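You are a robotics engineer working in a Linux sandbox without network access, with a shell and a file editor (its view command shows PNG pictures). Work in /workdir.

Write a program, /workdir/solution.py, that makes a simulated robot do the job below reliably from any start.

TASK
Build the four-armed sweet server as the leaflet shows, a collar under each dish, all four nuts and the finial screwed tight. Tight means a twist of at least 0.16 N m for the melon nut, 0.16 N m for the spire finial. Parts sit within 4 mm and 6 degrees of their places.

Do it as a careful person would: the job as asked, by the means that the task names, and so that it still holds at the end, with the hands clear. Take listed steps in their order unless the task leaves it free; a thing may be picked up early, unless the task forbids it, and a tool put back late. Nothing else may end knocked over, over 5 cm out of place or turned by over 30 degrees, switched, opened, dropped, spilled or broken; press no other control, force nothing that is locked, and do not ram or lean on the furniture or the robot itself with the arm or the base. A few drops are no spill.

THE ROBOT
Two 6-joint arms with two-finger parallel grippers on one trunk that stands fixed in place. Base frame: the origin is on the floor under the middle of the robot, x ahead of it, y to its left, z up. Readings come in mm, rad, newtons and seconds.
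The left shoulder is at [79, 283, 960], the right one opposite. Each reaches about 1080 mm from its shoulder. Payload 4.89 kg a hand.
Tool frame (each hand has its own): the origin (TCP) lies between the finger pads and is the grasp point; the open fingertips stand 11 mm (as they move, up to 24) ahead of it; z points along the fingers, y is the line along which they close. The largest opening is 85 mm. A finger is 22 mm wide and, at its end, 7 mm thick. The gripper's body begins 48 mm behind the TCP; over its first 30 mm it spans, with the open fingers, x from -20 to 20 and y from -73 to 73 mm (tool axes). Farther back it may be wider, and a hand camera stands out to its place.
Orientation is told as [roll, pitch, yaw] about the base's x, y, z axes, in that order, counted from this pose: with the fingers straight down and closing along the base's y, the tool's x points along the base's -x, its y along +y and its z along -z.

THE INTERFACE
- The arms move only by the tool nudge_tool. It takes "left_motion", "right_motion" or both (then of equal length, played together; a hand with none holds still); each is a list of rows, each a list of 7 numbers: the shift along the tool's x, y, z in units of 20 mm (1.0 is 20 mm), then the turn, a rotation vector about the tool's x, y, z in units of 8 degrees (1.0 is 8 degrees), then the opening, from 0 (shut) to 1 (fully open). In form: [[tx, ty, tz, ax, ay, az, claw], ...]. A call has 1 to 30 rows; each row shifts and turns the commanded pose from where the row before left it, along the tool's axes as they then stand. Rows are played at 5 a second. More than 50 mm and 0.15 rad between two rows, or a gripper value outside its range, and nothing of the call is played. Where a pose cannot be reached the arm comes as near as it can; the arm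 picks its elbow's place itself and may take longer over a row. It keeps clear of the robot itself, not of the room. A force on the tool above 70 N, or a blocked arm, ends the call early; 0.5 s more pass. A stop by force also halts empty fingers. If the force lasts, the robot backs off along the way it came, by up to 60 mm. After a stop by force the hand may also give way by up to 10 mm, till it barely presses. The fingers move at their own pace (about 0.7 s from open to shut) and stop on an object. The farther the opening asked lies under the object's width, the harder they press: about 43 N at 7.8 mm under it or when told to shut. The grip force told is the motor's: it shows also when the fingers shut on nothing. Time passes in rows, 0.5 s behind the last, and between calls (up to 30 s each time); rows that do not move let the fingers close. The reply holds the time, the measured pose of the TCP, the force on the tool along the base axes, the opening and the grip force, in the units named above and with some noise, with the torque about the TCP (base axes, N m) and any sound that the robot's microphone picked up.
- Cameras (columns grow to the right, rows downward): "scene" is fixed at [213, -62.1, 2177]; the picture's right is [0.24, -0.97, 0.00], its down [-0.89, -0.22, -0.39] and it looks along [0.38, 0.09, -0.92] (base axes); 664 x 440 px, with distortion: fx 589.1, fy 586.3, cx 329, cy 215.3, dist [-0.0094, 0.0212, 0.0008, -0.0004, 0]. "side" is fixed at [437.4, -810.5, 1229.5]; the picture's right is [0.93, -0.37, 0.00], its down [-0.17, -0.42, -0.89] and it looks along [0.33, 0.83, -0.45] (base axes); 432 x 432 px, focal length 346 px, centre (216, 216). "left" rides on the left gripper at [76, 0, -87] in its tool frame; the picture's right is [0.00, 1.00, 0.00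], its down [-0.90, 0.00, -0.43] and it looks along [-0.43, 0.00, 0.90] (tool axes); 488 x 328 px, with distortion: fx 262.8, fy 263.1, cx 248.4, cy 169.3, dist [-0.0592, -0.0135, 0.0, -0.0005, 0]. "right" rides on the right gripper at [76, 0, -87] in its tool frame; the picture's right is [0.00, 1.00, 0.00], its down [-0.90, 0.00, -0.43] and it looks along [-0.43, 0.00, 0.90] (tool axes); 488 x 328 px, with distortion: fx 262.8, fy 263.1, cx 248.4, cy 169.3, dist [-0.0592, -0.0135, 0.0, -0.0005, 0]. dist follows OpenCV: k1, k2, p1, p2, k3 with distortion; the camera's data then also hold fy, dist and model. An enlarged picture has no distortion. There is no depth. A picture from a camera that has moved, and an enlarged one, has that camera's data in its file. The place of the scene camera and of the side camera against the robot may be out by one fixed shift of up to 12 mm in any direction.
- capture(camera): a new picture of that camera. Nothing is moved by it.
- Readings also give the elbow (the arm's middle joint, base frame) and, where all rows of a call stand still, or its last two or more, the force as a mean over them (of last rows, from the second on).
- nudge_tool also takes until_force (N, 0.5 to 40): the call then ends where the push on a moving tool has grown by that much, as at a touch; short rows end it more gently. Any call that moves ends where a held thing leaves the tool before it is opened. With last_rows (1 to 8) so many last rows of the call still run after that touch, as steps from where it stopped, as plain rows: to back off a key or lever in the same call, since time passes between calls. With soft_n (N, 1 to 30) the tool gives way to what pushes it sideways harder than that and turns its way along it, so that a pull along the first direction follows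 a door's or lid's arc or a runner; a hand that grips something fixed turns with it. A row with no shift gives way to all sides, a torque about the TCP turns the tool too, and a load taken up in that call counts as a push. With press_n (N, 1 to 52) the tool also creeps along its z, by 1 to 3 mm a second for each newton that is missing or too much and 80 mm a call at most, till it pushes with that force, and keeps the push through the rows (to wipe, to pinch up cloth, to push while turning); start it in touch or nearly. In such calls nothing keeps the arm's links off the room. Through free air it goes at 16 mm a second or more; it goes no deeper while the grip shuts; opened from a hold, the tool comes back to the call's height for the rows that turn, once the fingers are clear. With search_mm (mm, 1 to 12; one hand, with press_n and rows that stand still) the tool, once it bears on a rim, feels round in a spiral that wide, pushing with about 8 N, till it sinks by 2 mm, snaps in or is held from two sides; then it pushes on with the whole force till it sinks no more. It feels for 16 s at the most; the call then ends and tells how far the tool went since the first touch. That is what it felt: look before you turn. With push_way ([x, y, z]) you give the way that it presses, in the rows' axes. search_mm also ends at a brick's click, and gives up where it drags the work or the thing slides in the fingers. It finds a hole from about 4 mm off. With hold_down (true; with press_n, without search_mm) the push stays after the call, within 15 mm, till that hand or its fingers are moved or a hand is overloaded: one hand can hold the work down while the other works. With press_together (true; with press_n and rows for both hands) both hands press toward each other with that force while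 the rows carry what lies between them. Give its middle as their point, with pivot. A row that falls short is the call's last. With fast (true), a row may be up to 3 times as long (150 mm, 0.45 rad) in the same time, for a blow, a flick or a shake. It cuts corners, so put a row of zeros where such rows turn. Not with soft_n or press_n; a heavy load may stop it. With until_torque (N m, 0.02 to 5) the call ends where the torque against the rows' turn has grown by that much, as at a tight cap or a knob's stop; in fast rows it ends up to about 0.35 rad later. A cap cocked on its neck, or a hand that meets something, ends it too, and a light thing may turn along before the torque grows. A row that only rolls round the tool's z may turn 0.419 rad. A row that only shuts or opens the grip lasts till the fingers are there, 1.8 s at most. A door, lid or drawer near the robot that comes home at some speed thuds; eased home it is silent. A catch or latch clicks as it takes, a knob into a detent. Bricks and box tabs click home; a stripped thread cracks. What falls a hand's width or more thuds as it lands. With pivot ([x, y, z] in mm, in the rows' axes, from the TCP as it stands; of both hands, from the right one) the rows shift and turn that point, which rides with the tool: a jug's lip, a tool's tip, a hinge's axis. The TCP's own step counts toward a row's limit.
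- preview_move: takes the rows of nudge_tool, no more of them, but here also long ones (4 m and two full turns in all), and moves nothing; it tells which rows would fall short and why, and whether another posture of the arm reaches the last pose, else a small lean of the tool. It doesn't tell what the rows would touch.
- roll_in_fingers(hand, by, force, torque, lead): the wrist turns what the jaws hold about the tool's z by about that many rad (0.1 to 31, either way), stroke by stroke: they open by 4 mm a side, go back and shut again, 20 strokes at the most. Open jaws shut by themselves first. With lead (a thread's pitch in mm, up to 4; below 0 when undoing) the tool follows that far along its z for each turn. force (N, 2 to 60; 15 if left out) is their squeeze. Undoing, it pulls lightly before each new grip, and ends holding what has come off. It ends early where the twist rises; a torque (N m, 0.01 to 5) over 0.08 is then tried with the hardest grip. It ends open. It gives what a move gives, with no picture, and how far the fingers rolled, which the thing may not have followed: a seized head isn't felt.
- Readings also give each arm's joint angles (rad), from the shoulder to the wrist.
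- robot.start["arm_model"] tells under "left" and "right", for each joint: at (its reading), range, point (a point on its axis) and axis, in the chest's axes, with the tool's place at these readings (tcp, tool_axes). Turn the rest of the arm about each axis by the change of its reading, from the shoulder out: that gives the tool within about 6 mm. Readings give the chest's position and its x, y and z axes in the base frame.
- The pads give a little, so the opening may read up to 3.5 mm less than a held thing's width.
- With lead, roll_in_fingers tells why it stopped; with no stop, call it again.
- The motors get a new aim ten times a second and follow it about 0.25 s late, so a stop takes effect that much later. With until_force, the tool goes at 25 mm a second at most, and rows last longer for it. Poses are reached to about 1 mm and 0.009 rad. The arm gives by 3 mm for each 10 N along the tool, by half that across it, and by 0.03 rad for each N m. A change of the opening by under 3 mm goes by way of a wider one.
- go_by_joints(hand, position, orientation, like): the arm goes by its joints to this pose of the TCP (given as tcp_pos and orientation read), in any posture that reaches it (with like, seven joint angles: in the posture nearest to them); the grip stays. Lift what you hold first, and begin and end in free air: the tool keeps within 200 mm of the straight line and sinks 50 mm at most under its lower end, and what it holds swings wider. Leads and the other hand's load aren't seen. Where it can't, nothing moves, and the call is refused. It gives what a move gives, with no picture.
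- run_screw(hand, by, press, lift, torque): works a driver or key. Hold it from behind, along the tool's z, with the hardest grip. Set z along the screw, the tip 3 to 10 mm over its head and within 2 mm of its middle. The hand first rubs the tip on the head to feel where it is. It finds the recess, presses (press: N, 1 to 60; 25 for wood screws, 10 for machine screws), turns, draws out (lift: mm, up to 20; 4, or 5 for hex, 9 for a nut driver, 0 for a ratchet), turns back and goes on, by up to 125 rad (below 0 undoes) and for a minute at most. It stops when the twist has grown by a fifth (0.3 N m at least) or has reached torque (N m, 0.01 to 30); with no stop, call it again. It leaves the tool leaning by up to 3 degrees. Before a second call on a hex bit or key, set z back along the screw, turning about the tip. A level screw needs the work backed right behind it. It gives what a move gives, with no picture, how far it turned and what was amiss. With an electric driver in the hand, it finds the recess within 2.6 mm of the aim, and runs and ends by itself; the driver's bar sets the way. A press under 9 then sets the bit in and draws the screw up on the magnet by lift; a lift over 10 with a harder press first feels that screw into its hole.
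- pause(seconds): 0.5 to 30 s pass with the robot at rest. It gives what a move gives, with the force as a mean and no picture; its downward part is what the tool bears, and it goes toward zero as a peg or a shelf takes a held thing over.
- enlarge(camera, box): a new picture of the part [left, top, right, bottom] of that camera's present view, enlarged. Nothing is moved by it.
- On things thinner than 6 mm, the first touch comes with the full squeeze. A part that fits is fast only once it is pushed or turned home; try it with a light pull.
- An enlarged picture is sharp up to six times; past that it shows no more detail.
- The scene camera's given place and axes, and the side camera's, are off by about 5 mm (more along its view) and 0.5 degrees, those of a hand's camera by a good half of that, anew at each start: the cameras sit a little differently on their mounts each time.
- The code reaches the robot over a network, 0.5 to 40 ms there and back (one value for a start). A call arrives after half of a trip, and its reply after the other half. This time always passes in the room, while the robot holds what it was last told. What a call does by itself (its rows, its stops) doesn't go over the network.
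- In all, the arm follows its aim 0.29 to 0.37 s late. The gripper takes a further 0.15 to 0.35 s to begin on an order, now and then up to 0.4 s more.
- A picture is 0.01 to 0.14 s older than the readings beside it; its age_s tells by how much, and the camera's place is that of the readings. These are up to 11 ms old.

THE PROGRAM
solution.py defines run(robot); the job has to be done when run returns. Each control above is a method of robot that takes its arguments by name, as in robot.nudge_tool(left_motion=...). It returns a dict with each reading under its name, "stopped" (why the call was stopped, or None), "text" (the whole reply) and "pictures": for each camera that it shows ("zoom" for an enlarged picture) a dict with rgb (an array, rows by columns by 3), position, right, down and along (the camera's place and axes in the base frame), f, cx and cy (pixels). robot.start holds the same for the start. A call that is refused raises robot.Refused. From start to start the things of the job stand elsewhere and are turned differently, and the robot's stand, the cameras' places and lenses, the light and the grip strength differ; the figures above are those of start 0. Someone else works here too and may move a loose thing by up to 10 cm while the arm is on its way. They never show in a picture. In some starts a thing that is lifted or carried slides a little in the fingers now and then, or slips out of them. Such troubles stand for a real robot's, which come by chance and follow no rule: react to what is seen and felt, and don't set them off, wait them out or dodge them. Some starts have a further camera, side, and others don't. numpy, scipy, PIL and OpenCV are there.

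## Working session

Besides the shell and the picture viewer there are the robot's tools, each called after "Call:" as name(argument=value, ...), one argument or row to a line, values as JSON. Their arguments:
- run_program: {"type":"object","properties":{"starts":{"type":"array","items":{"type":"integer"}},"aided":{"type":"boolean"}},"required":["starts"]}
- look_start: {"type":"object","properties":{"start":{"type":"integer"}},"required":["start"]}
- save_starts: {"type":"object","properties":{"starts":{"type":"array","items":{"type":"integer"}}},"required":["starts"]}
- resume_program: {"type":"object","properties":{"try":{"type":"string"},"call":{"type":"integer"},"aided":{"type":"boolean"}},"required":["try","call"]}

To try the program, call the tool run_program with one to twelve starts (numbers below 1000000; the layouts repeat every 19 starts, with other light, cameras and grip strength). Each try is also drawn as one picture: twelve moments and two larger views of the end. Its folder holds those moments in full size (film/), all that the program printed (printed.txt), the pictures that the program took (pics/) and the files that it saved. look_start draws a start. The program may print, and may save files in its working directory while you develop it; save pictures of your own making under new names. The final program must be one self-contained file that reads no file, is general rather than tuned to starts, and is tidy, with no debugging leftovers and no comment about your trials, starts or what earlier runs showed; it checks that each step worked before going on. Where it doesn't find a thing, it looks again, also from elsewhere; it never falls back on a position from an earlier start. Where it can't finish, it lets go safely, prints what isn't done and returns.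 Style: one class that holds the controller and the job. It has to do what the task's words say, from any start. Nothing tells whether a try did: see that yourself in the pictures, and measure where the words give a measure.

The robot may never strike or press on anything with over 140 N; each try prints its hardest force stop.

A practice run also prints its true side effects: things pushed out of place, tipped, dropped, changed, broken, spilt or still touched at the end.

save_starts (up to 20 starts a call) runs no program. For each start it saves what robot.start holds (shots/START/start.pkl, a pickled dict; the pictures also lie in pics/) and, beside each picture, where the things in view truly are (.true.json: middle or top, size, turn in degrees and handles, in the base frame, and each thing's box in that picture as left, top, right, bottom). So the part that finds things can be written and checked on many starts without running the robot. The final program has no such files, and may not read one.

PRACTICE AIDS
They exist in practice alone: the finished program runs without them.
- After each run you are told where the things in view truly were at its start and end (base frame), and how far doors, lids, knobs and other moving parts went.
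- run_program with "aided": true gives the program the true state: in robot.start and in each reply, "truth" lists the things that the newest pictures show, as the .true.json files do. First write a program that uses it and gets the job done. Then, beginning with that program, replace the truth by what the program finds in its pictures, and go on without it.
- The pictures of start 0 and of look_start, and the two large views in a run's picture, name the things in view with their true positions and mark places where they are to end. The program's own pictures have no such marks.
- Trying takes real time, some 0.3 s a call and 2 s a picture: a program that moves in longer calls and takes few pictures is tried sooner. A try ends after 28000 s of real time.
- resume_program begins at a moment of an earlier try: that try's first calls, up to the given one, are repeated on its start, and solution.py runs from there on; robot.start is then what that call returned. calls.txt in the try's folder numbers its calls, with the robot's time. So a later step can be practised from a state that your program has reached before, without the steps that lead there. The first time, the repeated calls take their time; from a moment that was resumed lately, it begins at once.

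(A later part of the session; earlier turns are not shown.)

```bash
cd /workdir; wc -l src/*.py server.py dev.py t_dry.py; cat src/a_geometry.py
```

```text
   259 src/a_geometry.py
   200 src/b_vision.py
   119 src/c_survey.py
   182 src/d_arms.py
   894 src/e_builder.py
  1654 server.py
    68 dev.py
    72 t_dry.py
  3448 total
"""Builds the four-armed sweet server.

Lengths are in mm and angles in rad. A pose is a 4 x 4 matrix. A part's frame has its origin
under the middle of its foot (for a scroll arm: of its peg), with z up.
"""
from collections import Counter
from itertools import groupby, islice, product, takewhile
from types import SimpleNamespace as Record

import cv2
import numpy as np
from numpy.linalg import inv, norm
from scipy.optimize import least_squares
from scipy.spatial import cKDTree
from scipy.spatial.transform import Rotation

X, Y, Z = np.eye(3)
DEG = np.pi / 180


# ---------------------------------------------------------------- poses

def unit(v):
    return v / norm(v, axis=-1, keepdims=True)


def frame(at=(0, 0, 0), turn=None):
    """A pose from a place and a rotation, the latter as a matrix or a rotation vector."""
    pose = np.eye(4)
    pose[:3, 3] = at
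    if turn is not None:
        pose[:3, :3] = turn if np.ndim(turn) == 2 else cv2.Rodrigues(np.array(turn, float))[0]
    return pose


def carried(pose, points):
    return points @ pose[:3, :3].T + pose[:3, 3]


def shifted(pose, by):
    return frame(by) @ pose


def turn_of(matrix):
    return Rotation.from_matrix(matrix[:3, :3]).as_rotvec()


def tilt_of(pose):
    return np.arccos(np.clip(pose[2, 2], -1, 1))


def heading(v):
    return np.arctan2(v[1], v[0])


def level(angle):
    return np.array([np.cos(angle), np.sin(angle), 0.0])


def apart(a, b):
    """The level distance between two poses."""
    return norm(a[:2, 3] - b[:2, 3])


def spun(angle):
    return frame(turn=Z * angle)


def turned(pose, turn):
    """The pose turned about its own origin by a rotation vector in base axes."""
    return frame(pose[:3, 3], frame(turn=turn)[:3, :3] @ pose[:3, :3])


def swing(a, b):
    """The smallest rotation that takes one direction to another."""
    across = np.cross(a, b)
    return unit(across + 1e-12) * np.arctan2(norm(across), a @ b)


def between(a, b, share):
    return shifted(turned(a, share * turn_of(b @ inv(a))), share * (b - a)[:3, 3])


def track(a, b):
    """Poses from one to another, 40 mm apart at the most."""
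    return [between(a, b, share) for share in np.linspace(0, 1, int(norm((a - b)[:3, 3]) / 40) + 2)]


def distance_from(points, cell=2):
    """A function that tells how far places are from the nearest of the points, seen from above."""
    size = np.array([1400, 2400]) // cell

    def cells(places):
        return tuple(np.moveaxis(np.clip((places[..., :2] + (0, 1200)) / cell, 0, size - 1).astype(int), -1, 0))

    free = np.ones(size, np.uint8)
    free[cells(points)] = 0
    field = cell * cv2.distanceTransform(free, cv2.DIST_L2, 5)
    return lambda places: field[cells(places)]


# ---------------------------------------------------------------- the parts

def ring(radius, z, x=0.0, count=60):
    a = np.arange(count) * 2 * np.pi / count
    return np.c_[x + radius * np.cos(a), radius * np.sin(a), np.full(count, z)]


def lathe(profile, x=0.0):
    """Convex pieces of a turned body, from its (radius, height) profile."""
    return [np.r_[ring(*low, x), ring(*high, x)] for low, high in zip(profile, profile[1:])]


def block(xs, ys, zs):
    return np.array(list(product(xs, ys, zs)), float)


def tube(path, radius):
    ball = np.vstack([ring(radius * np.cos(a), radius * np.sin(a), count=20)
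                      for a in np.linspace(-1.5, 1.5, 11)])
    knots = [np.array([x, 0, z]) for x, z in path]
    return [np.r_[ball + a, ball + b] for a, b in zip(knots, knots[1:])]


def oblong(xs, ys, z):
    return block(xs, ys, [z])[[0, 2, 3, 1]]


def skin(pieces, pitch=4.0):
    """Points over convex pieces, for checks of room."""
    points = []
    for piece in pieces:
        if len(piece) == 8:
            points.append(block(*(np.linspace(low, high, int((high - low) / pitch) + 2)
                                  for low, high in zip(piece[0], piece[-1]))))
        else:
            low, high = np.split(piece, 2)
            points.append(np.vstack(np.linspace(low, high, int(norm(high - low, axis=1).max() / pitch) + 2)))
    points = np.vstack(points)
    return points[np.unique(np.round(points / pitch), axis=0, return_index=True)[1]]


def shape(pieces, creases=(), floor=()):
    """Convex pieces give a body's outline; creases are closed edges seen from above. A hollow body has a floor."""
    points = skin([*pieces, *floor])
    return Record(pieces=pieces, creases=list(creases), hollow=bool(floor), skin=points, tree=cKDTree(points))


def pin(foot, tip, x=0.0):
    return lathe([(2.9, foot), (2.9, tip - 1.6), (2.1, tip)], x)


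def dish(radius, floor):
    return shape(lathe([(floor, 0), (radius - 1.2, 17.5), (radius, 18.2), (radius, 19.5)]),
                 [ring(radius, 19.5), ring(radius - 2.2, 19.5), ring(BORE, DISH_FLOOR)],
                 lathe([(BORE, DISH_FLOOR), (floor, DISH_FLOOR)]))


BORE = 3.55
DISH_FLOOR = 2.5
COLLAR_HEIGHT = 9.6
COLUMN_HEIGHT = 74.3
HUB_TOP, BOSS_TOP, ROD_TOP = 65.4, 73.9, 170.4
SOCKET_RADIUS = 21.05
PEG_LENGTH, ARM_SPAN, CUP_TOP, STUD_TOP = 20.5, 92.95, 28.0, 49.0
RACK_TOP = 22.5
SOCKETS = [spun(k * np.pi / 2) @ frame((SOCKET_RADIUS, 0, HUB_TOP - PEG_LENGTH)) for k in range(4)]

SHAPES = {
    "base": shape(
        lathe([(67.2, 0), (67.2, 5.3), (58, 6), (57, 10), (17, 25), (12, 33), (12, 37), (30, 38.5),
               (33.9, 42), (33.9, HUB_TOP - 1), (33.2, HUB_TOP), (11.9, HUB_TOP), (11.9, BOSS_TOP)])
        + pin(BOSS_TOP, ROD_TOP),
        [ring(33.2, HUB_TOP), ring(11.7, BOSS_TOP)]
        + [carried(s, oblong((-5.8, 5.8), (-5.8, 5.8), PEG_LENGTH)) for s in SOCKETS]),
    "arm": shape(
        [block((-4.4, 4.4), (-4.4, 4.4), (0.5, PEG_LENGTH)),
         block((-6.5, 14.4), (-6.1, 6.1), (PEG_LENGTH, 28.5))]
        + tube([(14, 26), (24, 31), (29, 31.6), (34, 30), (38, 26.7), (55, 6.6), (59, 3.3),
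                (64, 2.4), (87, 2.4), (91.5, 4.4), (ARM_SPAN, 9), (ARM_SPAN, 17)], 4.63)
        + lathe([(5, 17), (11.46, 24.5), (11.46, CUP_TOP)], ARM_SPAN) + pin(CUP_TOP, STUD_TOP, ARM_SPAN),
        [ring(11.46, CUP_TOP, ARM_SPAN)]),
    "column": shape(
        lathe([(26, 0), (26, 2.3), (12, 5), (8.7, 13), (14.05, 25.6), (13.3, 36.9), (7.15, 61.3),
               (11.5, 69.9), (11.5, COLUMN_HEIGHT)]),
        [ring(11.5, COLUMN_HEIGHT), ring(3.4, COLUMN_HEIGHT)]),
    "collar": shape(
        lathe([(10.8, 0), (12.2, 1.8), (12.75, 7.1), (14.09, 9.07), (14.09, COLLAR_HEIGHT)]),
        [ring(14.09, COLLAR_HEIGHT), ring(BORE, COLLAR_HEIGHT)]),
    "small dish": dish(45.0, 32.0),
    "large dish": dish(60.0, 48.0),
    "nut": shape(lathe([(9, 0), (9, 2.5), (7, 4), (12.25, 10.4), (12.25, 19.4), (11, 21.4), (3.8, 26.7)])),
    "finial": shape(lathe([(10.65, 0), (10.65, 2.3), (7.2, 5.5), (12.7, 12.1), (12.7, 21.5), (5.5, 28.8),
                           (6.2, 33.5), (0.8, 47.4)])),
    "rack": shape([block((-16, 16), (-105, 105), (0, RACK_TOP)), block((-11.5, 11.5), (-126.5, 126.5), (0, 3))],
                  [oblong((-5.4, 5.4), (y - 5.4, y + 5.4), RACK_TOP) for y in (-82, -27.4, 27.4, 82)]
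                  + [oblong((-16, 16), (-105, 105), RACK_TOP)]),
}
COUNTS = {"base": 1, "large dish": 1, "small dish": 4, "rack": 1, "column": 1, "arm": 4, "collar": 5,
          "finial": 1, "nut": 4}
# How parts stand and, after that, how they lie: rotation vectors in degrees.
TILTS = {"arm": [(0, -1, 0), (84, 0, 0), (-84, 0, 0)], "column": [(0, 0, 0), (101.4, 0, 0)],
         "nut": [(0, 0, 0), (90, 0, 0)], "finial": [(0, 0, 0), (90, 0, 0)]}


def resting(kind, turn):
    """A part turned that way, with its middle over the origin and its lowest point at z = 0."""
    points = carried(frame(turn=turn), np.vstack(SHAPES[kind].pieces))
    low, high = points.min(0), points.max(0)
    return frame((-(low + high)[0] / 2, -(low + high)[1] / 2, -low[2]), turn)


def rests(kind):
    """The ways in which a part may rest on the table, the first of them upright."""
    poses = []
    for tilt in TILTS.get(kind, [(0, 0, 0)]):
        turns = 36 if any(tilt) else 1
        poses += [spun(k * 2 * np.pi / turns) @ resting(kind, np.radians(tilt)) for k in range(turns)]
    return poses


def upright(pose):
    return pose[2, 2] > 0.9


def points_of(thing):
    return carried(thing.pose, SHAPES[thing.kind].skin)


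def middle_of(thing):
    points = points_of(thing)
    return (points.min(0) + points.max(0)) / 2


def corners_of(points, margin=0.0):
    return block(*zip(points.min(0) - margin, points.max(0) + margin))


# What the next part on a pin rests on, in the frame of the part below it.
SEATS = {"base": Z * BOSS_TOP, "arm": np.array([ARM_SPAN, 0, CUP_TOP]), "column": Z * COLUMN_HEIGHT,
         "collar": Z * COLLAR_HEIGHT, "small dish": Z * DISH_FLOOR, "large dish": Z * DISH_FLOOR}
# The leaflet's steps after the base: which part goes on which posts. Posts 0 to 3 are the sockets
# with their arms' studs, post 4 is the rod.
ROD, STUDS = 4, [0, 1, 2, 3]
STEPS = [("arm", STUDS), ("column", [ROD]), ("collar", STUDS), ("small dish", STUDS), ("nut", STUDS),
         ("collar", [ROD]), ("large dish", [ROD]), ("finial", [ROD])]
THREADED = ("nut", "finial")


def design(base, steps):
    """The server on a base at this pose after so many steps, as parts with their posts."""
    parts, tops = [Record(kind="base", pose=base, post=ROD)], {}
    tops[ROD] = parts[0]
    for kind, posts in STEPS[:steps]:
        for post in posts:
            pose = tops[post].pose @ frame(SEATS[tops[post].kind]) if post in tops else base @ SOCKETS[post]
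            tops[post] = Record(kind=kind, pose=pose, post=post)
            parts.append(tops[post])
    return parts
```

```bash
cd /workdir; cat src/b_vision.py src/c_survey.py
```

```text
# ---------------------------------------------------------------- pictures

def view_of(picture):
    """A picture with its camera's pose. hidden marks the pixels that are to be ignored."""
    axes = Rotation.from_matrix(np.c_[picture["right"], picture["down"], picture["along"]]).as_matrix()
    rgb = picture["rgb"]
    return Record(pose=frame(picture["position"], axes), f=picture["f"], rgb=rgb, tones=tones(rgb),
                  centre=np.array([picture["cx"], picture["cy"]]), hidden=np.zeros(rgb.shape[:2], np.uint8))


def changed(record, **fields):
    return Record(**{**vars(record), **fields})


def project(view, points):
    q = carried(inv(view.pose), points)
    return view.centre + view.f * q[..., :2] / np.maximum(q[..., 2:], 1.0)


def on_plane(view, pixels, z):
    """Where the rays through these pixels meet the level z."""
    flat = (np.asarray(pixels, float) - view.centre) / view.f
    rays = np.concatenate([flat, np.ones_like(flat[..., :1])], -1) @ view.pose[:3, :3].T
    return view.pose[:3, 3] + rays * (z - view.pose[2, 3]) / np.minimum(rays[..., 2:], -1e-3)


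def scale_at(view, point):
    """Pixels to the mm."""
    return view.f / max(carried(inv(view.pose), point)[2], 1.0)


def in_picture(view, pixels, margin=2):
    size = np.array(view.rgb.shape[1::-1])
    return ((pixels >= margin) & (pixels <= size - 1 - margin)).all(-1)


def tones(rgb, blur=0.9):
    """Brightness and two hues on a log scale, so that exposure and colour cast drop out."""
    r, g, b = cv2.split(np.log(cv2.GaussianBlur(rgb.astype(np.float32), (0, 0), blur) + 14))
    return cv2.merge([(r + g + b) / 3, 1.5 * (r - g), 1.5 * (g - b)])


def sample(image, pixels):
    pixels = np.asarray(pixels, np.float32)
    return cv2.remap(image, pixels[..., 0], pixels[..., 1], cv2.INTER_LINEAR,
                     borderMode=cv2.BORDER_REPLICATE)


def paint(mask, pixels):
    hull = cv2.convexHull(np.round(np.clip(pixels, -3e4, 3e4) * 16).astype(np.int32))
    cv2.fillConvexPoly(mask, hull, 1, shift=4)


def shadow(view, pieces, pose):
    """The pixels that a body covers."""
    mask = np.zeros(view.rgb.shape[:2], np.uint8)
    for piece in pieces:
        paint(mask, project(view, carried(pose, piece)))
    return mask


def covered(mask, pixels):
    column, row = np.clip(np.round(pixels), 0, np.array(mask.shape[::-1]) - 1).astype(int).T
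    return mask[row, column] > 0


def shown(view, points, margin=2):
    """The share of the points that are in the picture and not hidden."""
    pixels = project(view, points)
    return (in_picture(view, pixels, margin) & ~covered(view.hidden, pixels)).mean()


def along_loop(loop, pixels, spacing):
    """Evenly spaced points of a closed line, with its direction at each."""
    run = np.r_[0, np.cumsum(norm(np.roll(pixels, -1, 0) - pixels, axis=1) + 1e-9)]
    marks = np.linspace(0, run[-1], int(np.clip(run[-1] / spacing, 8, 400)), endpoint=False)
    side = np.searchsorted(run, marks, "right") - 1
    step = (np.roll(loop, -1, 0) - loop)[side]
    return loop[side] + step * ((marks - run[side]) / np.diff(run)[side])[:, None], unit(step + 1e-9)


def traced(view, pose, points, ways):
    """The pixels of edge points and the edge's normals in the picture."""
    pixels = project(view, carried(pose, points))
    along = unit(project(view, carried(pose, points + 0.01 * ways)) - pixels + 1e-12)
    return pixels, np.c_[along[:, 1], -along[:, 0]]


def outline(view, body, pose, spacing=5):
    """The body's edges that show in a view, as points and directions in its own frame."""
    mask, edges = shadow(view, body.pieces, pose), []
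    for piece in body.pieces:
        pixels = project(view, carried(pose, piece))
        hull = cv2.convexHull(pixels.astype(np.float32), returnPoints=False)[:, 0]
        points, ways = along_loop(piece[hull], pixels[hull], spacing)
        pixels, normals = traced(view, pose, points, ways)
        free = ~covered(mask, pixels + 1.8 * normals)
        edges.append(np.c_[points, ways][free])
    eye = carried(inv(pose), view.pose[:3, 3])
    for crease in body.creases:
        if eye[2] > crease[0, 2] + 5:
            points, ways = along_loop(crease, project(view, carried(pose, crease)), spacing)
            above = [p for p in body.pieces if not body.hollow
                     and p[:, 2].min() > crease[0, 2] - 0.1 and p[:, 2].max() > crease[0, 2] + 0.1]
            hidden = covered(shadow(view, above, pose), project(view, carried(pose, points)))
            edges.append(np.c_[points, ways][~hidden])
    edges = np.vstack(edges)
    pixels = project(view, carried(pose, edges[:, :3]))
    edges = edges[in_picture(view, pixels, 4) & ~covered(view.hidden, pixels)]
    return edges[:, :3], edges[:, 3:]


def nearest_edges(view, pixels, normals, reach):
    """For each pixel, the offset of the best edge along its normal, and that edge's strength."""
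    offsets = np.arange(-reach - 1, reach + 1.01, 0.5)
    profile = sample(view.tones, pixels[:, None] + normals[:, None] * offsets[:, None])
    slope, offsets = norm(profile[:, 2:] - profile[:, :-2], axis=2), offsets[1:-1]
    inner = slope[:, 1:-1]
    peaks = (inner >= slope[:, :-2]) & (inner >= slope[:, 2:])
    merit = peaks * np.sqrt(inner) * np.exp(-0.7 * (offsets[1:-1] / reach) ** 2)
    rows, best = np.arange(len(pixels)), merit.argmax(1) + 1
    low, top, high = (slope[rows, best + k] for k in (-1, 0, 1))
    fine = np.clip(0.25 * (low - high) / np.minimum(low - 2 * top + high, -1e-6), -0.25, 0.25)
    return offsets[best] + fine, np.clip(top / 0.06 - 0.25, 0, 1) * (merit.max(1) > 0)


def edge_maps(view, cell, count=12):
    """For each direction, how clear an edge across it lies in each cell of the picture."""
    dx, dy = (cv2.Sobel(view.tones, cv2.CV_32F, *d, scale=0.125) for d in ((1, 0), (0, 1)))
    xx, xy, yy = (dx * dx).sum(2), (dx * dy).sum(2), (dy * dy).sum(2)
    clear = np.clip(np.sqrt(xx + yy) / 0.07 - 0.2, 0, 1)
    double = np.arctan2(2 * xy, xx - yy)
    maps = []
    for a in np.arange(count) * 2 * np.pi / count:
        one = clear * np.maximum(np.cos(double - a), 0) ** 4
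        one = cv2.GaussianBlur(cv2.dilate(one.astype(np.float32), np.ones((cell, cell))), (0, 0), 0.5 * cell)
        maps.append(one[::cell, ::cell])
    return np.array(maps)


def best_shift(view, maps, cell, body, pose, reach):
    """Slides the body's edges over the picture: the best score and the pose that goes with it."""
    points, ways = outline(view, body, pose, spacing=max(5, 2 * cell))
    if len(points) < 12:
        return 0.0, pose
    pixels, normals = traced(view, pose, points, ways)
    kinds = np.round(np.arctan2(normals[:, 1], normals[:, 0]) / np.pi * len(maps)).astype(int) % len(maps)
    middle = carried(pose, points.mean(0))
    n = int(np.ceil(reach * scale_at(view, middle) / cell))
    padded = np.pad(maps, ((0, 0), (n, n + 1), (n, n + 1)))
    total = sum(padded[k, v:v + 2 * n + 1, u:u + 2 * n + 1]
                for k, (u, v) in zip(kinds, np.round(pixels / cell).astype(int))) / len(points)
    row, column = np.unravel_index(total.argmax(), total.shape)
    moved = on_plane(view, project(view, middle) + cell * np.array([column - n, row - n]), middle[2])
    return total.max(), shifted(pose, moved - middle)


def fit(views, body, pose, spread, search=0.0, variants=(), about=(0, 0, 0), reaches=(1.6, 1.0, 0.6, 0.5)):
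    """Fits a body's edges to the views. Gives its pose and the share of the edges that were found.

    spread holds how far the pose may be out along and round the base axes, turning about the body's
    point `about`. With search, the pose and its variants are first slid that far over the first view.
    """
    prior, spread = pose, np.maximum(spread, 1e-6)
    if search:
        cell = max(1, round(0.5 * scale_at(views[0], pose[:3, 3])))
        maps = edge_maps(views[0], cell)
        _, pose, prior = max(((*best_shift(views[0], maps, cell, body, p, search), p) for p in (pose, *variants)),
                             key=lambda tried: tried[0])
    pivot = frame(about)
    for reach in reaches:
        centre = carried(pose, np.array(about, float))
        rows, misses, weights, hits = [], [], [], []
        for view in views:
            points, ways = outline(view, body, pose)
            if len(points) < 12:
                continue
            pixels, normals = traced(view, pose, points, ways)
            scale = scale_at(view, centre)
            offsets, strength = nearest_edges(view, pixels, normals, max(reach * scale, 2.0))
            world = carried(pose, points)
            pull = np.stack([((project(view, world + 0.01 * axis) - pixels) * normals).sum(1)
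                             for axis in (X, Y, Z)], 1) * 100 / scale
            rows.append(np.c_[pull, np.cross(world - centre, pull)])
            misses.append(offsets / scale)
            weights.append(strength)
            hits.append(strength * (np.abs(offsets) < max(0.35 * scale, 1.2)))
        if not rows:
            return pose, 0.0
        rows, misses, weights = np.vstack(rows), np.concatenate(misses), np.concatenate(weights)
        drift = np.r_[(pose @ pivot - prior @ pivot)[:3, 3], turn_of(pose[:3, :3] @ prior[:3, :3].T)]
        step = np.zeros(6)
        for _ in range(8):
            trust = weights / (1 + ((misses - rows @ step) / (0.35 * reach)) ** 2) / 0.5 ** 2
            step = np.linalg.solve((rows.T * trust) @ rows + np.diag(spread ** -2),
                                   (rows.T * trust) @ misses - drift / spread ** 2)
        pose = frame(centre + step[:3], step[3:]) @ frame(-centre) @ pose
    return pose, float(np.concatenate(hits).mean())


# ---------------------------------------------------------------- finding things on the table

def overhead(views, table, scale=1.2):
    """Joins views from one place into a single one that looks straight down on the table."""
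    (near, far), (right, left) = (480, 1240), (-900, 840)
    eye = views[0].pose[:3, 3]
    width, height = int((left - right) * scale), int((far - near) * scale)
    top = Record(pose=frame(eye, np.c_[-Y, -X, -Z]), f=scale * (eye[2] - table),
                 centre=scale * np.array([left - eye[1], far - eye[0]]))
    ground = on_plane(top, np.dstack(np.meshgrid(np.arange(width), np.arange(height))), table)
    colours, filled = np.ones((height, width, 3), np.float32), np.zeros((height, width), bool)
    for view in views:
        pixels = project(view, ground)
        seen = in_picture(view, pixels, -1.5) & (sample(view.hidden, pixels) == 0)
        patch = sample(view.rgb, pixels)[seen] + 1.0
        if filled[seen].any():
            patch *= np.median((colours[seen] / patch)[filled[seen]], 0)
        colours[seen], filled[seen] = patch, True
    colours[~filled] = np.median(colours[filled], 0)
    top.rgb, top.hidden = np.clip(colours, 0, 255).astype(np.uint8), (~filled).astype(np.uint8)
    top.tones = tones(top.rgb)
    return top


def cropped(view, point, radius):
    """The part of a view round a point, and the slice of the picture that it takes."""
    middle, half = project(view, point), radius * scale_at(view, point)
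    size = np.array(view.rgb.shape[1::-1])
    low, high = np.clip(middle - half, 0, size - 2).astype(int), np.clip(middle + half, 2, size).astype(int)
    window = np.s_[low[1]:high[1], low[0]:high[0]]
    return Record(pose=view.pose, f=view.f, centre=view.centre - low, rgb=view.rgb[window],
                  tones=view.tones[window], hidden=view.hidden[window]), window


def unlike_wood(view):
    """How each pixel's tones differ from those of the table top round it."""
    offset, gain = np.array([3, -0.5, -0.5]), np.array([80, 120, 120])
    small = cv2.resize(view.tones, None, fx=0.125, fy=0.125, interpolation=cv2.INTER_AREA)
    wood = cv2.medianBlur(np.clip((small - offset) * gain, 0, 255).astype(np.uint8), 41) / gain + offset
    return view.tones - cv2.resize(wood.astype(np.float32), view.rgb.shape[1::-1])


def front_edge(top, table):
    """The x of the table's front edge, where the hue changes all along a row."""
    height, width = top.rgb.shape[:2]
    xs = on_plane(top, np.c_[np.zeros(height), np.arange(height)], table)[:, 0]
    hues = top.tones[:, width // 4:-width // 4, 1:]
    return xs[np.argmax(np.median(norm(hues - np.roll(hues, 12, 0), axis=2), 1) * (xs < 700))] + 5


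def leaflet_outline(top, on_table):
    """The pixels round the leaflet, the one large pale patch over the table; None if it isn't seen."""
    blue = top.rgb[..., 2]
    pale = (blue > 1.7 * np.median(blue[on_table])) & on_table
    pale = cv2.morphologyEx(pale.astype(np.uint8), cv2.MORPH_OPEN, np.ones((7, 7)))
    patches = [cv2.convexHull(c) for c in cv2.findContours(pale, cv2.RETR_EXTERNAL, cv2.CHAIN_APPROX_SIMPLE)[0]]
    patches = [p for p in patches if cv2.contourArea(p) > 12000 and p[:, 0, 1].min() < 150
               and abs(p[:, 0, 0].mean() / blue.shape[1] - 0.5) < 0.25]
    return cv2.convexHull(np.vstack(patches))[:, 0] if patches else None


def cover(view, stuff, body, pose, reach):
    """Slides a body's shadow over a map of stuff: how well it is filled at best, and where."""
    place = pose[:3, 3]
    near, window = cropped(view, place, norm(body.skin, axis=1).max() + reach + 12)
    inside = shadow(near, body.pieces, pose)
    if inside.sum() < 50:
        return 0.0, pose
    around = cv2.dilate(inside, np.ones((11, 11))) - cv2.dilate(inside, np.ones((3, 3)))
    u, v, width, height = cv2.boundingRect(around)
    pattern = (inside / inside.sum() - around / max(around.sum(), 1))[v:v + height, u:u + width]
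    n = int(reach * scale_at(view, place))
    area = np.pad(stuff[window], n)[v:v + height + 2 * n, u:u + width + 2 * n]
    _, score, _, corner = cv2.minMaxLoc(cv2.matchTemplate(area, pattern.astype(np.float32), cv2.TM_CCORR))
    return score, shifted(pose, on_plane(near, project(near, place) + corner - n, place[2]) - place)


def peaks(stuff, blur, least):
    smooth = cv2.GaussianBlur(stuff, (0, 0), blur)
    tops = (smooth == cv2.dilate(smooth, np.ones((4 * blur, 4 * blur)))) & (smooth > least)
    return np.argwhere(tops)[:, ::-1]


def matches_for(top, table, stuff, kind):
    """Tries a kind of part on every patch of its stuff. The score counts both filling and edges."""
    body, poses = SHAPES[kind], rests(kind)[:1 if kind in THREADED else None]
    size = norm(np.ptp(body.skin, axis=0)[:2]) / 2
    for seed in on_plane(top, peaks(stuff, 20 if size > 60 else 10, 0.12), table):
        tries = [cover(top, stuff, body, shifted(rest, seed), 0.8 * size) for rest in poses]
        for filled, pose in sorted(tries, key=lambda tried: -tried[0])[:4]:
            if filled > (0.05 if body.hollow else 0.3):
                spread = (5, 5, 0.1, 0.01, 0.01, 0.1) if tilt_of(pose) > 0 else (5, 5, 0.1, 0, 0, 0)
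                pose, share = fit([cropped(top, pose[:3, 3], 2 * size + 60)[0]], body, pose, spread,
                                  search=size * body.hollow, reaches=(4, 3, 2, 1.5))
                filled = cover(top, stuff, body, pose, 1)[0]
                yield Record(kind=kind, pose=pose, score=share + (0.3 + filled / 2 if body.hollow else filled))


def find_things(top, table, free, counts):
    """The best matches for so many things of each kind in the free pixels of an overhead view."""
    light, red, yellow = cv2.split(unlike_wood(top))
    glare = np.clip((light - 0.45) / 0.25, 0, 1)
    brass = np.maximum(np.clip((yellow - 0.1) / 0.25, 0, 1), glare)
    steel = np.maximum(np.clip((-red - 0.03) / 0.12, 0, 1) * (yellow < 0.35), glare)
    stuffs = {"small dish": steel, "large dish": steel, "rack": np.clip((light - 0.1) / 0.2, 0, 1)}
    free, wanted, found = free.astype(np.uint8), dict(counts), []
    for group in (["base"], ["large dish", "small dish"], ["column"], ["arm"], ["rack"],
                  ["collar", "finial", "nut"]):
        matches = [match for kind in group if wanted.get(kind)
                   for match in matches_for(top, table, stuffs.get(kind, brass) * free, kind)]
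        for match in sorted(matches, key=lambda match: -match.score):
            taken = shadow(top, SHAPES[match.kind].pieces, match.pose)
            if wanted[match.kind] and match.score > 0.95 and free[taken > 0].mean() > 0.7:
                found.append(match)
                wanted[match.kind] -= 1
                free &= 1 - cv2.dilate(taken, np.ones((5, 5)))
    return found
```

```bash
cd /workdir; cat src/d_arms.py; sed -n 1,330p src/e_builder.py
```

```text
# ---------------------------------------------------------------- the arms and hands
# A hand's frame is its tool frame turned so that z points back to the wrist and the camera sits at -x.

SIDES = {"left": 1, "right": -1}
TOOL_AXES = np.array([-1, 1, -1])
SHOULDER = np.array([60.0, -420.0, 960.0])
UPPER_ARM, FOREARM, WRIST_STEP, WRIST_SIDE, HAND_LENGTH = 425.0, 392.0, 100.0, 134.0, 242.0
FULL_GAP = 85.0
AMPLE = 13.0        # room enough to pass at speed
CAMERA_MOUNT = frame((-76.3, 0, 86.55), -Y * 25.47 * DEG) @ frame(turn=np.c_[Y, X, -Z])


def posture(hand, poses):
    """For poses of a hand: the reach that is left (below 0: none), the last joint's angle, and
    the centres of balls that make up the wrist and forearm. The left arm mirrors the right one."""
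    mirror = np.array([1, -SIDES[hand], 1])
    at, across, along = poses[..., :3, 3] * mirror, -poses[..., :3, 0] * mirror, -poses[..., :3, 2] * mirror
    wrist = at - HAND_LENGTH * along - SHOULDER
    bearing = np.arctan2(wrist[..., 1], wrist[..., 0]) - np.arcsin(
        np.minimum(WRIST_SIDE / norm(wrist[..., :2], axis=-1), 1))
    outward = np.stack([np.cos(bearing), np.sin(bearing), 0 * bearing], -1)
    sideways = np.cross(Z, outward)
    step = unit(np.cross(along, sideways))
    knuckle = wrist - WRIST_STEP * step
    end = knuckle - WRIST_SIDE * sideways
    span = norm(end, axis=-1)
    roll = np.arctan2(-(across * np.cross(along, step)).sum(-1), -(across * step).sum(-1))
    slack = np.minimum.reduce([UPPER_ARM + FOREARM - span, span - 220, (2.98 - abs(roll)) * 600,
                               (-along[..., 2] - 0.3) * 600])
    rise = np.sqrt(np.maximum(UPPER_ARM ** 2 - (span / 2 + 15) ** 2, 0))[..., None]
    elbow = end / 2 + rise * np.cross(unit(end), sideways)
    balls = [wrist, (wrist + knuckle) / 2, knuckle + 10 * sideways]
    balls += [knuckle + (end - knuckle) * t for t in (0.35, 0.7, 1.05)] + [end + (elbow - end) * t for t in (0.15, 0.3)]
    return Record(slack=slack, roll=roll, balls=(np.stack(balls, -2) + SHOULDER) * mirror)


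def finger_reach(gap):
    """How far the fingertips stand ahead of the TCP."""
    return np.sqrt(57.5 ** 2 - (gap / 2 - 5.5) ** 2) - 33


def hand_boxes(gap):
    """Opposite corners of boxes round a hand: four at the fingers, four at their links, then the body."""
    y, z = gap / 2, -finger_reach(gap)
    halves = [((-11, y, z), (11, y + 7.5, z + 38)), ((-11, y + 6, z + 6), (11, y + 14, z + 40)),
              ((-19, y + 1, z + 37), (19, y + 28, z + 52)), ((-20, min(y + 1, 20), z + 48), (20, max(62, y + 33), 95))]
    boxes = [np.multiply(half, (1, side, 1)) for half in halves for side in (1, -1)]
    boxes += [((-20, -30, 48), (20, 30, 80)), ((-38, -38, 78), (38, 38, 250)), ((-100, -18, 82), (54, 18, 118))]
    return np.sort(np.array(boxes, float), axis=1)


def room(hand, pose, boxes, points, table):
    """How far each box of the hand, and last the wrist, stays from the points and the table."""
    balls = posture(hand, pose).balls
    near = points[(abs(points[:, :2] - pose[:2, 3]) < 420).all(1)]
    local = carried(inv(pose), near)
    local = local[((local > boxes.min((0, 1)) - 25) & (local < boxes.max((0, 1)) + 25)).all(1)]
    outside = np.maximum(np.maximum(boxes[:, :1] - local, local - boxes[:, 1:]), 0)
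    gaps = np.sqrt((outside ** 2).sum(2).min(1, initial=25 ** 2))
    lowest = pose[2, 3] + (boxes * pose[2, :3]).min(1).sum(1)
    high = near[near[:, 2] > balls[:, 2].min() - 75]
    wrist = min(norm(high - balls[:, None], axis=2).min(initial=75), balls[:, 2].min() - table) - 50
    return np.r_[np.minimum(gaps, lowest - table), wrist]


def awkwardness(hand, poses, gap, points, table):
    """A cost for taking the hand through these poses: infinite where it lacks reach or room."""
    slack = posture(hand, np.array(poses)).slack.min()
    if slack < 8:
        return np.inf
    boxes, cost = hand_boxes(gap), max(50 - slack, 0) / 25
    for pose in poses:
        gaps = room(hand, pose, boxes, points, table)
        if gaps[:4].min() < 0.6 or gaps[4:].min() < 3:
            return np.inf
        cost += (np.exp(-gaps[:4] / 3).sum() + 4 * np.exp(-gaps[4:] / 6).sum()) / 2
    return cost


def sweep(hand, start, goal):
    """Poses along a straight line, with the last joint turning evenly within its range."""
    tip = swing(start[:3, 2], goal[:3, 2])
    first, last = posture(hand, np.array([start, goal])).roll
    way = (goal - start)[:3, 3]
    steps = int(max(norm(way) / 35, (norm(tip) + abs(last - first)) / 0.13)) + 1
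    poses = []
    for share in np.arange(1, steps + 1) / steps:
        pose = shifted(turned(start, share * tip), share * way)
        missing = first + share * (last - first) - posture(hand, pose).roll
        poses.append(pose @ spun(SIDES[hand] * missing))
    return poses


def raised(hand, pose, height):
    """The pose lifted to a height, and drawn toward the shoulder as far as the reach demands."""
    pose = shifted(pose, Z * max(height - pose[2, 3], 0))
    inward = unit((SHOULDER * (1, -SIDES[hand], 1) - pose[:3, 3]) * (1, 1, 0))
    options = np.array([shifted(pose, inward * d) for d in range(0, 200, 10)])
    return options[np.argmax(posture(hand, options).slack > 7)]


def load_room(kind, pose, points, table):
    """How far a carried part stays from the points and the table."""
    body, local = SHAPES[kind], carried(inv(pose), points)
    local = local[((local > body.tree.mins - 25) & (local < body.tree.maxes + 25)).all(1)]
    return min(body.tree.query(local)[0].min(initial=25), carried(pose, body.skin)[:, 2].min() - table)


def route(hand, start, goal, gaps, table):
    """The lowest way between two poses that has ample room, or else the roomiest; None if there is no way.
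    It comes as poses, each with the room on the stretch before it. gaps tells the room that is left at a
    pose. Scant room doesn't count near an end where it is so already."""
    ends = [(end[:3, 3], gaps(end) - 1.5) for end in (start, goal)]

    def leeway(pose):
        left, scant = gaps(pose), np.min([own + 0.15 * norm(pose[:3, 3] - place) for place, own in ends], 0)
        return left[left < scant].min(initial=AMPLE) if posture(hand, pose).slack > 1 else 0

    best, needed = None, 2.5
    for height in table + np.array([0, 50, 75, 100, 130, 170, 210, 250, 300, 360]):
        corners = [start, raised(hand, start, height), raised(hand, goal, height), goal]
        legs = [(a, b) for a, b in zip(corners, corners[1:]) if not np.allclose(a, b)]
        path = [pose for leg in legs for pose in sweep(hand, *leg)] or [goal]
        rooms = (min(leeway(between(a, b, k / 3)) for k in (1, 2, 3)) for a, b in zip([start] + path, path))
        rooms = list(takewhile(lambda left: left >= needed, rooms))
        if len(rooms) == len(path):
            best, needed = list(zip(path, rooms)), min(min(rooms) + 2, AMPLE)
            if min(rooms) >= AMPLE:
                break
    return best


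# ---------------------------------------------------------------- grips

def pinch(at, width, drop, axis=None):
    """A place to pinch a part: how wide it is there, and how far the fingertips may reach below."""
    return Record(at=np.array(at, float), width=width, drop=drop, axis=axis)


PINCHES = {
    "arm": [pinch((34, 0, 29.5), 9.3, 14, Y), pinch((ARM_SPAN, 0, 26.2), 22.9, 8, X),
            pinch((46.5, 0, 16.6), 9.3, 8, unit(np.array([20.1, 0, 17])))],
    "column": [pinch((0, 0, 72), 23.0, 12), pinch((0, 0, 27), 28.0, 12)],
    "collar": [pinch((0, 0, 9.3), 28.2, 7.6)],
    "nut": [pinch((0, 0, 15), 24.5, 9)],
    "finial": [pinch((0, 0, 17), 25.4, 10)],
}
WALLS = {"small dish": 38.0, "large dish": 53.0}
WALL_SLOPE = 27 * DEG
LEANS = np.array([0, 7, -7, 14, -14, 22, -22, 30, -30, 38, -38, 46, -46]) * DEG
ROUND = [spun(a) for a in np.arange(24) * 15 * DEG]
# The base is too heavy to lift. It is slid, held low by its hub with the hand leaning clear of the rod.
HUB_WIDTH = 67.8
HUB_HOLDS = [turn @ frame(Z * 53, Y * 53 * DEG) @ frame(Z * 5) for turn in ROUND]


def grips(kind, pose, table):
    """Ways to hold a part. The hand poses of one grip differ by a turn about a round part's axis.
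    Only a kind's first pinch is firm enough to put the part on its post. A lying column is held by its belly."""
    if kind in WALLS:
        at_wall = frame((0, WALLS[kind], 8), -X * WALL_SLOPE) @ frame((0, 0, finger_reach(4)))
        for flip in (0, np.pi):
            yield Record(poses=[pose @ turn @ at_wall @ spun(flip) for turn in ROUND], width=4, cost=0, firm=True)
        return
    for lean, (rank, place) in product(LEANS, enumerate(PINCHES[kind])):
        at = carried(pose, place.at)
        if kind == "column" and upright(pose) == bool(rank):
            continue
        if place.axis is None and upright(pose):
            groups = [[turn[:3, 1] for turn in ROUND]]
        else:
            axis = unit(np.cross(Z, pose[:3, 2])) if place.axis is None else pose[:3, :3] @ place.axis
            groups = [[axis], [-axis]] if abs(axis[2]) < 0.3 else []
        offset = 6 * np.clip(lean / (30 * DEG), -1, 1) * (place.drop <= 10)
        depth = (min(place.drop, at[2] - table - 1.5) - (11 - abs(offset)) * abs(np.sin(lean))) / np.cos(lean)
        hold = frame(turn=Y * lean) @ frame((-offset, 0, finger_reach(place.width) - depth))
        for axes in groups:
            across = [unit(np.cross(y, Z)) for y in axes]
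            yield Record(poses=[frame(at, np.c_[x, y, np.cross(x, y)]) @ hold for x, y in zip(across, axes)],
                         width=place.width, cost=3 * abs(lean) + 4 * rank, firm=rank == 0)


# ---------------------------------------------------------------- the controller and the job

NOMINAL_TABLE = 740.0
OPENING = 9.0       # how much wider than a part the fingers open
HOVER = 60.0        # how far a hand stands back from its grip to look
LIFT = 28.0         # how far a part is lifted straight up before it is carried
GOOD_FIT = 0.35     # the share of a part's edges that has to be seen
PATIENCE = 30       # so many actions may pass with no part mounted; a setback counts as three
TWIST = 0.21        # N m, with a margin over the 0.16 that counts as tight
PITCH = 1.0         # of the threads
THREAD = 6.1        # how far above its seat a nut's thread takes
STROKE = 2.8        # how far the wrist turns either way from its middle when screwing
# Where a hand stands to see one part from many sides: yaw and lean in degrees, then the offset.
CIRCUIT = [(0, 0, (0, 0, 150)), (0, 0, (0, 0, 55)), (0, 25, (55, 0, 70)), (0, -25, (20, 50, 70)),
           (95, 20, (20, -50, 70)), (95, -20, (60, 0, 60)), (150, 0, (0, 0, 70)),
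           (-95, 20, (20, 50, 70)), (-95, -20, (0, 0, 120)), (-150, 0, (50, -40, 60))]
NUDGES = [np.zeros(3)] + [1.2 * level(a * 60 * DEG) for a in range(6)]  # where to feel for a pin


class Builder:
    """A step that goes wrong raises RuntimeError; the job then looks over the table and carries on."""

    def __init__(self, robot):
        self.robot, self.readings = robot, dict(robot.start)
        self.lenses = {name: view_of(robot.start["pictures"][name]) for name in ("scene", *SIDES)}
        self.camera_shifts = {hand: (self.pose(hand) @ CAMERA_MOUNT - self.lenses[hand].pose)[:3, 3] for hand in SIDES}
        self.camera_errors = {hand: np.eye(4) for hand in SIDES}
        self.claws = {hand: 1.0 for hand in SIDES}
        self.table, self.front, self.leaflet = NOMINAL_TABLE, None, np.zeros((0, 3))
        self.loose, self.racks, self.landmarks = [], [], []
        self.stacks, self.tips = {}, {}
        self.site, self.held, self.calibrated = None, None, set()
        self.cleared, self.tried = None, []

    # ------------------------------------------------ moving

    def call(self, control, **arguments):
        reply = getattr(self.robot, control)(**arguments)
        self.readings.update(reply)
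        return reply

    def pose(self, hand):
        turn = Rotation.from_euler("xyz", self.readings[hand + "_orientation"]).as_matrix()
        return frame(self.readings[hand + "_tcp_pos"], turn)

    def force(self, hand):
        return np.array(self.readings[hand + "_ft_force"])

    def gap(self, hand):
        return self.readings[hand + "_finger_gap"]

    def slide(self, hand, poses, stride=48.0, **options):
        """Moves along straight lines through the poses. Gives the reason if it was stopped."""
        rows, last = [], self.pose(hand)
        for pose in poses:
            count = int(max(norm((pose - last)[:3, 3]) / stride, norm(turn_of(inv(last) @ pose)) / 0.148)) + 1
            marks = [between(last, pose, k / count) for k in range(count + 1)]
            for step in (inv(a) @ b for a, b in zip(marks, marks[1:])):
                rows.append(np.r_[step[:3, 3] * TOOL_AXES / 20, turn_of(step) * TOOL_AXES / (8 * DEG),
                                  self.claws[hand]].tolist())
            last = pose
        for first in range(0, len(rows), 30):
            stopped = self.call("nudge_tool", **{hand + "_motion": rows[first:first + 30]}, **options)["stopped"]
            if stopped:
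                return stopped
        return None

    def go(self, hand, pose):
        """A short move to a pose. It lands more truly than rows do."""
        stopped = self.call("go_by_joints", hand=hand, position=pose[:3, 3].tolist(),
                            orientation=Rotation.from_matrix(pose[:3, :3]).as_euler("xyz").tolist(),
                            like=list(self.readings[hand + "_joint angles"]))["stopped"]
        if stopped:
            raise RuntimeError(f"the {hand} arm was stopped: {stopped}")

    def gaps(self, hand, pose, points):
        """The room round each piece of a hand, and round what it holds, at a pose."""
        gaps = room(hand, pose, hand_boxes(max(self.gap(hand), self.claws[hand] * FULL_GAP)), points, self.table)
        if self.holds(hand):
            gaps = np.r_[gaps, load_room(self.held.part.kind, pose @ self.held.grip, points, self.table)]
        return gaps

    def travel(self, hand, goal):
        """Takes a hand, and what it holds, over everything else to a pose; slowly where room is scant."""
        points = self.obstacles()
        path = route(hand, self.pose(hand), goal, lambda pose: self.gaps(hand, pose, points), self.table)
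        if path is None:
            raise RuntimeError(f"no clear way for the {hand} hand")
        for tight, steps in groupby(path, lambda step: step[1] < AMPLE):
            poses = [pose for pose, _ in steps]
            stopped = self.slide(hand, poses, **({"until_force": 8} if tight else {}))
            if stopped or norm(self.force(hand)) > 7:
                raise RuntimeError(f"the {hand} arm was stopped: {stopped or 'it touches something'}")
            self.go(hand, poses[-1])

    def wind(self, hand, angle, stride=0.41, rest=0, **options):
        """Turns the wrist till it stands so far anticlockwise from its middle, and rests for some rows."""
        turn = SIDES[hand] * posture(hand, self.pose(hand)).roll - angle
        count = int(abs(turn) / stride) + 1
        rows = [[0, 0, 0, 0, 0, step / (8 * DEG), self.claws[hand]] for step in [turn / count] * count + [0] * rest]
        return self.call("nudge_tool", **{hand + "_motion": rows}, **options)["stopped"]

    def set_fingers(self, hand, gap):
        self.claws[hand] = min(gap / FULL_GAP, 1.0)
        self.call("nudge_tool", **{hand + "_motion": [[0, 0, 0, 0, 0, 0, self.claws[hand]]]})

    def park(self, hand):
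        rest = frame((400, 520 * SIDES[hand], self.table + 280))
        if norm((self.pose(hand) - rest)[:3, 3]) > 20:
            self.travel(hand, rest)

    def make_way_for(self, hand):
        self.park("left" if hand == "right" else "right")

    # ------------------------------------------------ what is where

    def holds(self, hand):
        return self.held is not None and self.held.hand == hand

    def mounted(self):
        return sum(map(len, self.stacks.values()))

    def things(self, but=()):
        """All that stands on the table or is mounted, without what is held."""
        but = [*but, self.held and self.held.part]
        things = self.loose + self.racks + [part for stack in self.stacks.values() for part in stack]
        return [thing for thing in things if not any(thing is other for other in but)]

    def obstacles(self, but=(), also=()):
        return np.vstack([self.leaflet] + [points_of(thing) for thing in self.things(but) + list(also)])

    def scene_error(self, place):
        """How far the scene camera is out at a place, going by things that a hand camera saw too."""
        if not self.landmarks:
            return np.zeros(3)
        places, errors = np.array(self.landmarks).swapaxes(0, 1)
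        return np.average(errors, 0, 1 / (norm(places[:, :2] - place[:2], axis=1) + 30) ** 3)

    def update(self, part, pose):
        """Takes a hand camera's word for a part's pose, and corrects the scene camera's by it."""
        if part.sighting is not None:
            self.landmarks.append((part.sighting[:3, 3], (pose - part.sighting)[:3, 3] * (1, 1, 0)))
        part.pose, part.sighting, part.sure = pose, None, True
        for thing in self.loose + self.racks:
            if thing.sighting is not None:
                thing.pose = shifted(thing.sighting, self.scene_error(thing.sighting[:3, 3]))
                thing.pose[2, 3] += self.table - thing.table

    def scene_views(self):
        """The scene camera's whole picture, then enlarged tiles of it where the table is."""
        lens = self.lenses["scene"]
        size = np.array(lens.rgb.shape[1::-1])
        pixels = project(lens, block(range(520, 1200, 20), range(-820, 780, 20), [self.table]))
        tiles = np.unique(pixels[in_picture(lens, pixels, 0)] // (size // 4), axis=0).astype(int)
        boxes = [np.r_[0, 0, size]] + [np.r_[tile, tile + 1] * np.tile(size // 4, 2) for tile in tiles]
        return [view_of(self.robot.enlarge(camera="scene", box=box.tolist())["pictures"]["zoom"]) for box in boxes]

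    def lacking(self):
        """How many things of each kind aren't accounted for."""
        return Counter(COUNTS) - Counter(thing.kind for thing in self.things())

    def map_table(self, top):
        """Finds the table's front edge and the leaflet, which leans back."""
        self.front = front_edge(top, self.table)
        corners = leaflet_outline(top, self.open_table(top, lambda place: 0))
        if corners is not None:
            foot = along_loop(on_plane(top, corners, self.table), corners, 8)[0]
            self.leaflet = np.vstack([foot + (0.4 * z, 0, z) for z in range(0, 330, 10)])

    def open_table(self, top, error):
        """The pixels of an overhead view that show the table, but not the leaflet or a known part."""
        taken = top.hidden.copy()
        for thing in self.things(self.racks):
            taken |= shadow(top, SHAPES[thing.kind].pieces, shifted(thing.pose, -error(thing.pose[:3, 3])))
        if len(self.leaflet):
            paint(taken, project(top, self.leaflet[self.leaflet[:, 2] < self.leaflet[0, 2] + 1]))
        xs = on_plane(top, np.c_[np.zeros(len(taken)), np.arange(len(taken))], self.table)[:, :1]
        return (xs > self.front - 25) & (cv2.dilate(taken, np.ones((7, 7))) == 0)

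    def add_things(self, top, error=None):
        """Adds what an overhead view shows of the lacking things. The scene camera's has an error."""
        for thing in find_things(top, self.table, self.open_table(top, error or np.zeros_like), self.lacking()):
            thing.sighting, thing.table, thing.sure, thing.lost = error and thing.pose, self.table, False, False
            thing.pose = shifted(thing.pose, error(thing.pose[:3, 3])) if error else thing.pose
            (self.racks if thing.kind == "rack" else self.loose).append(thing)

    def survey(self):
        """Finds the loose parts from above. Those that the server hides are taken to be where they were.
        For any that are lacking then, the hands' cameras search the table."""
        top = overhead(self.scene_views(), self.table)
        if self.front is None:
            self.map_table(top)
        if self.mounted() == 1:
            self.stacks, self.tips = {}, {}
        known, self.loose, self.cleared = self.loose, [], None
        screened = ~self.open_table(top, self.scene_error)
        self.loose = [part for part in known if not part.lost and covered(
            screened, project(top, points_of(part) - self.scene_error(part.pose[:3, 3]))).mean() > 0.3]
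        self.add_things(top, self.scene_error)
        for hand, x, y in product(SIDES, (560, 780), (430, 130)):
            if self.lacking():
                self.make_way_for(hand)
                self.travel(hand, frame((x, y * SIDES[hand], self.table + 270)))
                view = self.snap(hand, block((x, x + 400), (-900, 900), [self.table]), 0, self.things())
                self.add_things(overhead([view], self.table))
        if self.lacking():
            print("Not found: " + ", ".join(self.lacking()))

    # ------------------------------------------------ looking with a hand camera

    def hide(self, view, hand, pose, focus, but=()):
        """Marks what covers the view of a point: the fingers, what they hold and things in front."""
        pieces = [carried(pose, block(*box.T)) for box in hand_boxes(self.gap(hand))[:8]]
        if self.holds(hand) and not any(self.held.part is part for part in but):
            pieces += [carried(pose @ self.held.grip, piece) for piece in SHAPES[self.held.part.kind].pieces]
        eye = view.pose[:3, 3]
        for thing in self.things(but):
            if norm(thing.pose[:2, 3] - focus[:2]) < 250:
                own = [carried(thing.pose, piece[::1 + len(piece) // 40]) for piece in SHAPES[thing.kind].pieces]
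                pieces += [piece for piece in own if piece[:, 2].max() > focus[2]
                           and 40 < norm(piece.mean(0) - eye) < norm(focus - eye) + 15]
        view.hidden = cv2.dilate(shadow(view, pieces, np.eye(4)), np.ones((5, 5)))

    def sight(self, hand, stand, points, but):
        """The share of the points that a hand's camera would see from a pose."""
        view = changed(self.lenses[hand], pose=stand @ CAMERA_MOUNT)
        self.hide(view, hand, stand, points.mean(0), but)
        return shown(view, points, 20)

    def snap(self, hand, points, margin, but=(), focus=None):
        """An enlarged view of these points."""
        lens = changed(self.lenses[hand], pose=self.pose(hand) @ CAMERA_MOUNT)
        size, pixels = np.array(lens.rgb.shape[1::-1]), project(lens, points)
        half = (np.ptp(pixels, axis=0) / 2 + margin * scale_at(lens, points.mean(0))) / size
        half = np.clip(half.max(), 1 / 12, 1 / 2) * size
        middle = np.clip((pixels.min(0) + pixels.max(0)) / 2, half, size - half)
        box = np.round(np.r_[middle - half, middle + half]).astype(int).tolist()
        view = view_of(self.robot.enlarge(camera=hand, box=box)["pictures"]["zoom"])
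        view.hand = shifted(view.pose, self.camera_shifts[hand]) @ inv(CAMERA_MOUNT)
        view.pose = view.hand @ CAMERA_MOUNT @ self.camera_errors[hand]
        self.hide(view, hand, view.hand, points.mean(0) if focus is None else focus, but)
        return view

    def calibrate(self, hand):
        """Finds how a hand's camera sits, and the table's height, from many views of one small part."""
        obstacles, easy = self.obstacles(), frame((700, 330 * SIDES[hand], 0))

        def stands(part):
            top = frame(part.pose[:3, 3] + Z * SHAPES[part.kind].skin[:, 2].max())
            poses = [top @ spun(yaw * DEG) @ frame(turn=Y * lean * DEG) @ frame(offset) for yaw, lean, offset in CIRCUIT]
            return [pose for pose in poses if awkwardness(hand, [pose], FULL_GAP, obstacles, self.table) < 3]

        part = min((part for part in self.loose if part.kind in ("collar", "column", "nut") and upright(part.pose)),
                   key=lambda part: apart(part.pose, easy) / 150 + 2 * (part.kind != "collar") - len(stands(part))
                   + self.doubt(part.pose))
        body, top = SHAPES[part.kind], Z * SHAPES[part.kind].skin[:, 2].max()
        self.tried.append(part.pose)
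        self.make_way_for(hand)
        views, pixels, shifts, pose, lost = [], [], [], part.pose, 0
        for stand in stands(part):
            self.travel(hand, shifted(stand, (pose - part.pose)[:3, 3]))
            search = 6 if views else 28
            view = self.snap(hand, carried(pose, body.skin), search + 3, [part])
            seen, share = fit([view], body, pose, (5, 5, 1, 0, 0, 0), search, about=top)
            if share > GOOD_FIT:
                pose = shifted(seen, Z * (pose - seen)[2, 3])
                views.append(view)
                shifts.append((self.pose(hand) - view.hand)[:3, 3])
                pixels.append(project(view, carried(seen, top)))
            elif (lost := lost + 1) > 1:
                break
        if len(views) < 6:
            raise RuntimeError(f"the {hand} camera lost sight of a {part.kind}")

        def misses(x):
            offsets = [(project(changed(v, pose=v.pose @ frame(x[:3], x[3:6])), x[6:]) - p) / scale_at(v, x[6:])
                       for v, p in zip(views, pixels)]
            return np.r_[np.ravel(offsets) / 0.2, x[:6] / (3, 3, 3, 0.006, 0.006, 0.006)]

        x = least_squares(misses, np.r_[np.zeros(6), carried(pose, top)], loss="soft_l1", x_scale="jac").x
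        self.camera_errors[hand] = self.camera_errors[hand] @ frame(x[:3], x[3:6])
        self.camera_shifts[hand] = self.camera_shifts[hand] + np.mean(shifts, 0)
        foot = x[6:] + np.mean(shifts, 0) - top
        self.table = foot[2]
        self.update(part, frame(foot))
        self.calibrated.add(hand)

    def locate(self, hand, part):
        """Looks at a loose part from nearby and updates its pose. Only from here can a nut be told
        from the finial, and one that stands from one that lies."""
        view = self.snap(hand, points_of(part), 14, [part])

        def attempt(kind, pose, *variants):
            spread = (4, 4, 0.3, 0, 0, 0) if upright(pose) else (4, 4, 1, 0.05, 0.05, 0.1)
            spread = {"arm": (4, 4, 1.5, 0.03, 0.03, 0.1), "base": (4, 4, 0.3, 0, 0, 0.2)}.get(kind, spread)
            pose, share = fit([view], SHAPES[kind], pose, spread, 12, variants, SHAPES[kind].skin.mean(0))
            return Record(kind=kind, pose=pose, share=share)

        kinds = THREADED if part.kind in THREADED and not part.sure else [part.kind]
        turns = [part.pose @ spun(a * 10 * DEG) for a in range(1, 9)] * (part.kind == "base")
        seen = [attempt(kind, part.pose, *turns) for kind in kinds]
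        if len(kinds) > 1 and max(one.share for one in seen) < 0.75:
            place = np.r_[middle_of(part)[:2], self.table]
            seen += [attempt(kind, *(shifted(rest, place) for rest in rests(kind)[1:])) for kind in kinds]
        best = max(seen, key=lambda one: one.share + 0.08 * upright(one.pose))
        if best.share < GOOD_FIT or shown(view, points_of(best)) < 0.5:
            part.lost = True
            raise RuntimeError(f"the {part.kind} isn't where it was")
        if upright(best.pose) != upright(part.pose):
            part.sighting = None
        self.update(part, best.pose)
        for other in [other for other in self.loose if other.kind == best.kind and not other.sure][:1]:
            other.kind = part.kind
        part.kind = best.kind

    def look_at(self, part, hands=SIDES):
        """Brings a hand's camera to where it has a free view of a loose part, and locates that."""
        points, obstacles, options = points_of(part), self.obstacles(), []
        top = frame(np.r_[middle_of(part)[:2], points[:, 2].max()])
        for hand, turn, lean, height in product(hands, ROUND[::2], (0, 22, -22, 44, -44), (HOVER, 2.5 * HOVER)):
            stand = top @ turn @ frame(turn=Y * lean * DEG) @ frame(Z * height)
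            cost = awkwardness(hand, [stand], FULL_GAP, obstacles, self.table) + abs(lean) / 20 + height / HOVER
            options += [Record(hand=hand, pose=stand, cost=cost + abs(posture(hand, stand).roll) / 8)] * bool(cost < 20)
        for option in sorted(options, key=lambda option: option.cost):
            if self.sight(option.hand, option.pose, points, [part]) > 0.8:
                self.make_way_for(option.hand)
                self.travel(option.hand, option.pose)
                return self.locate(option.hand, part)
```

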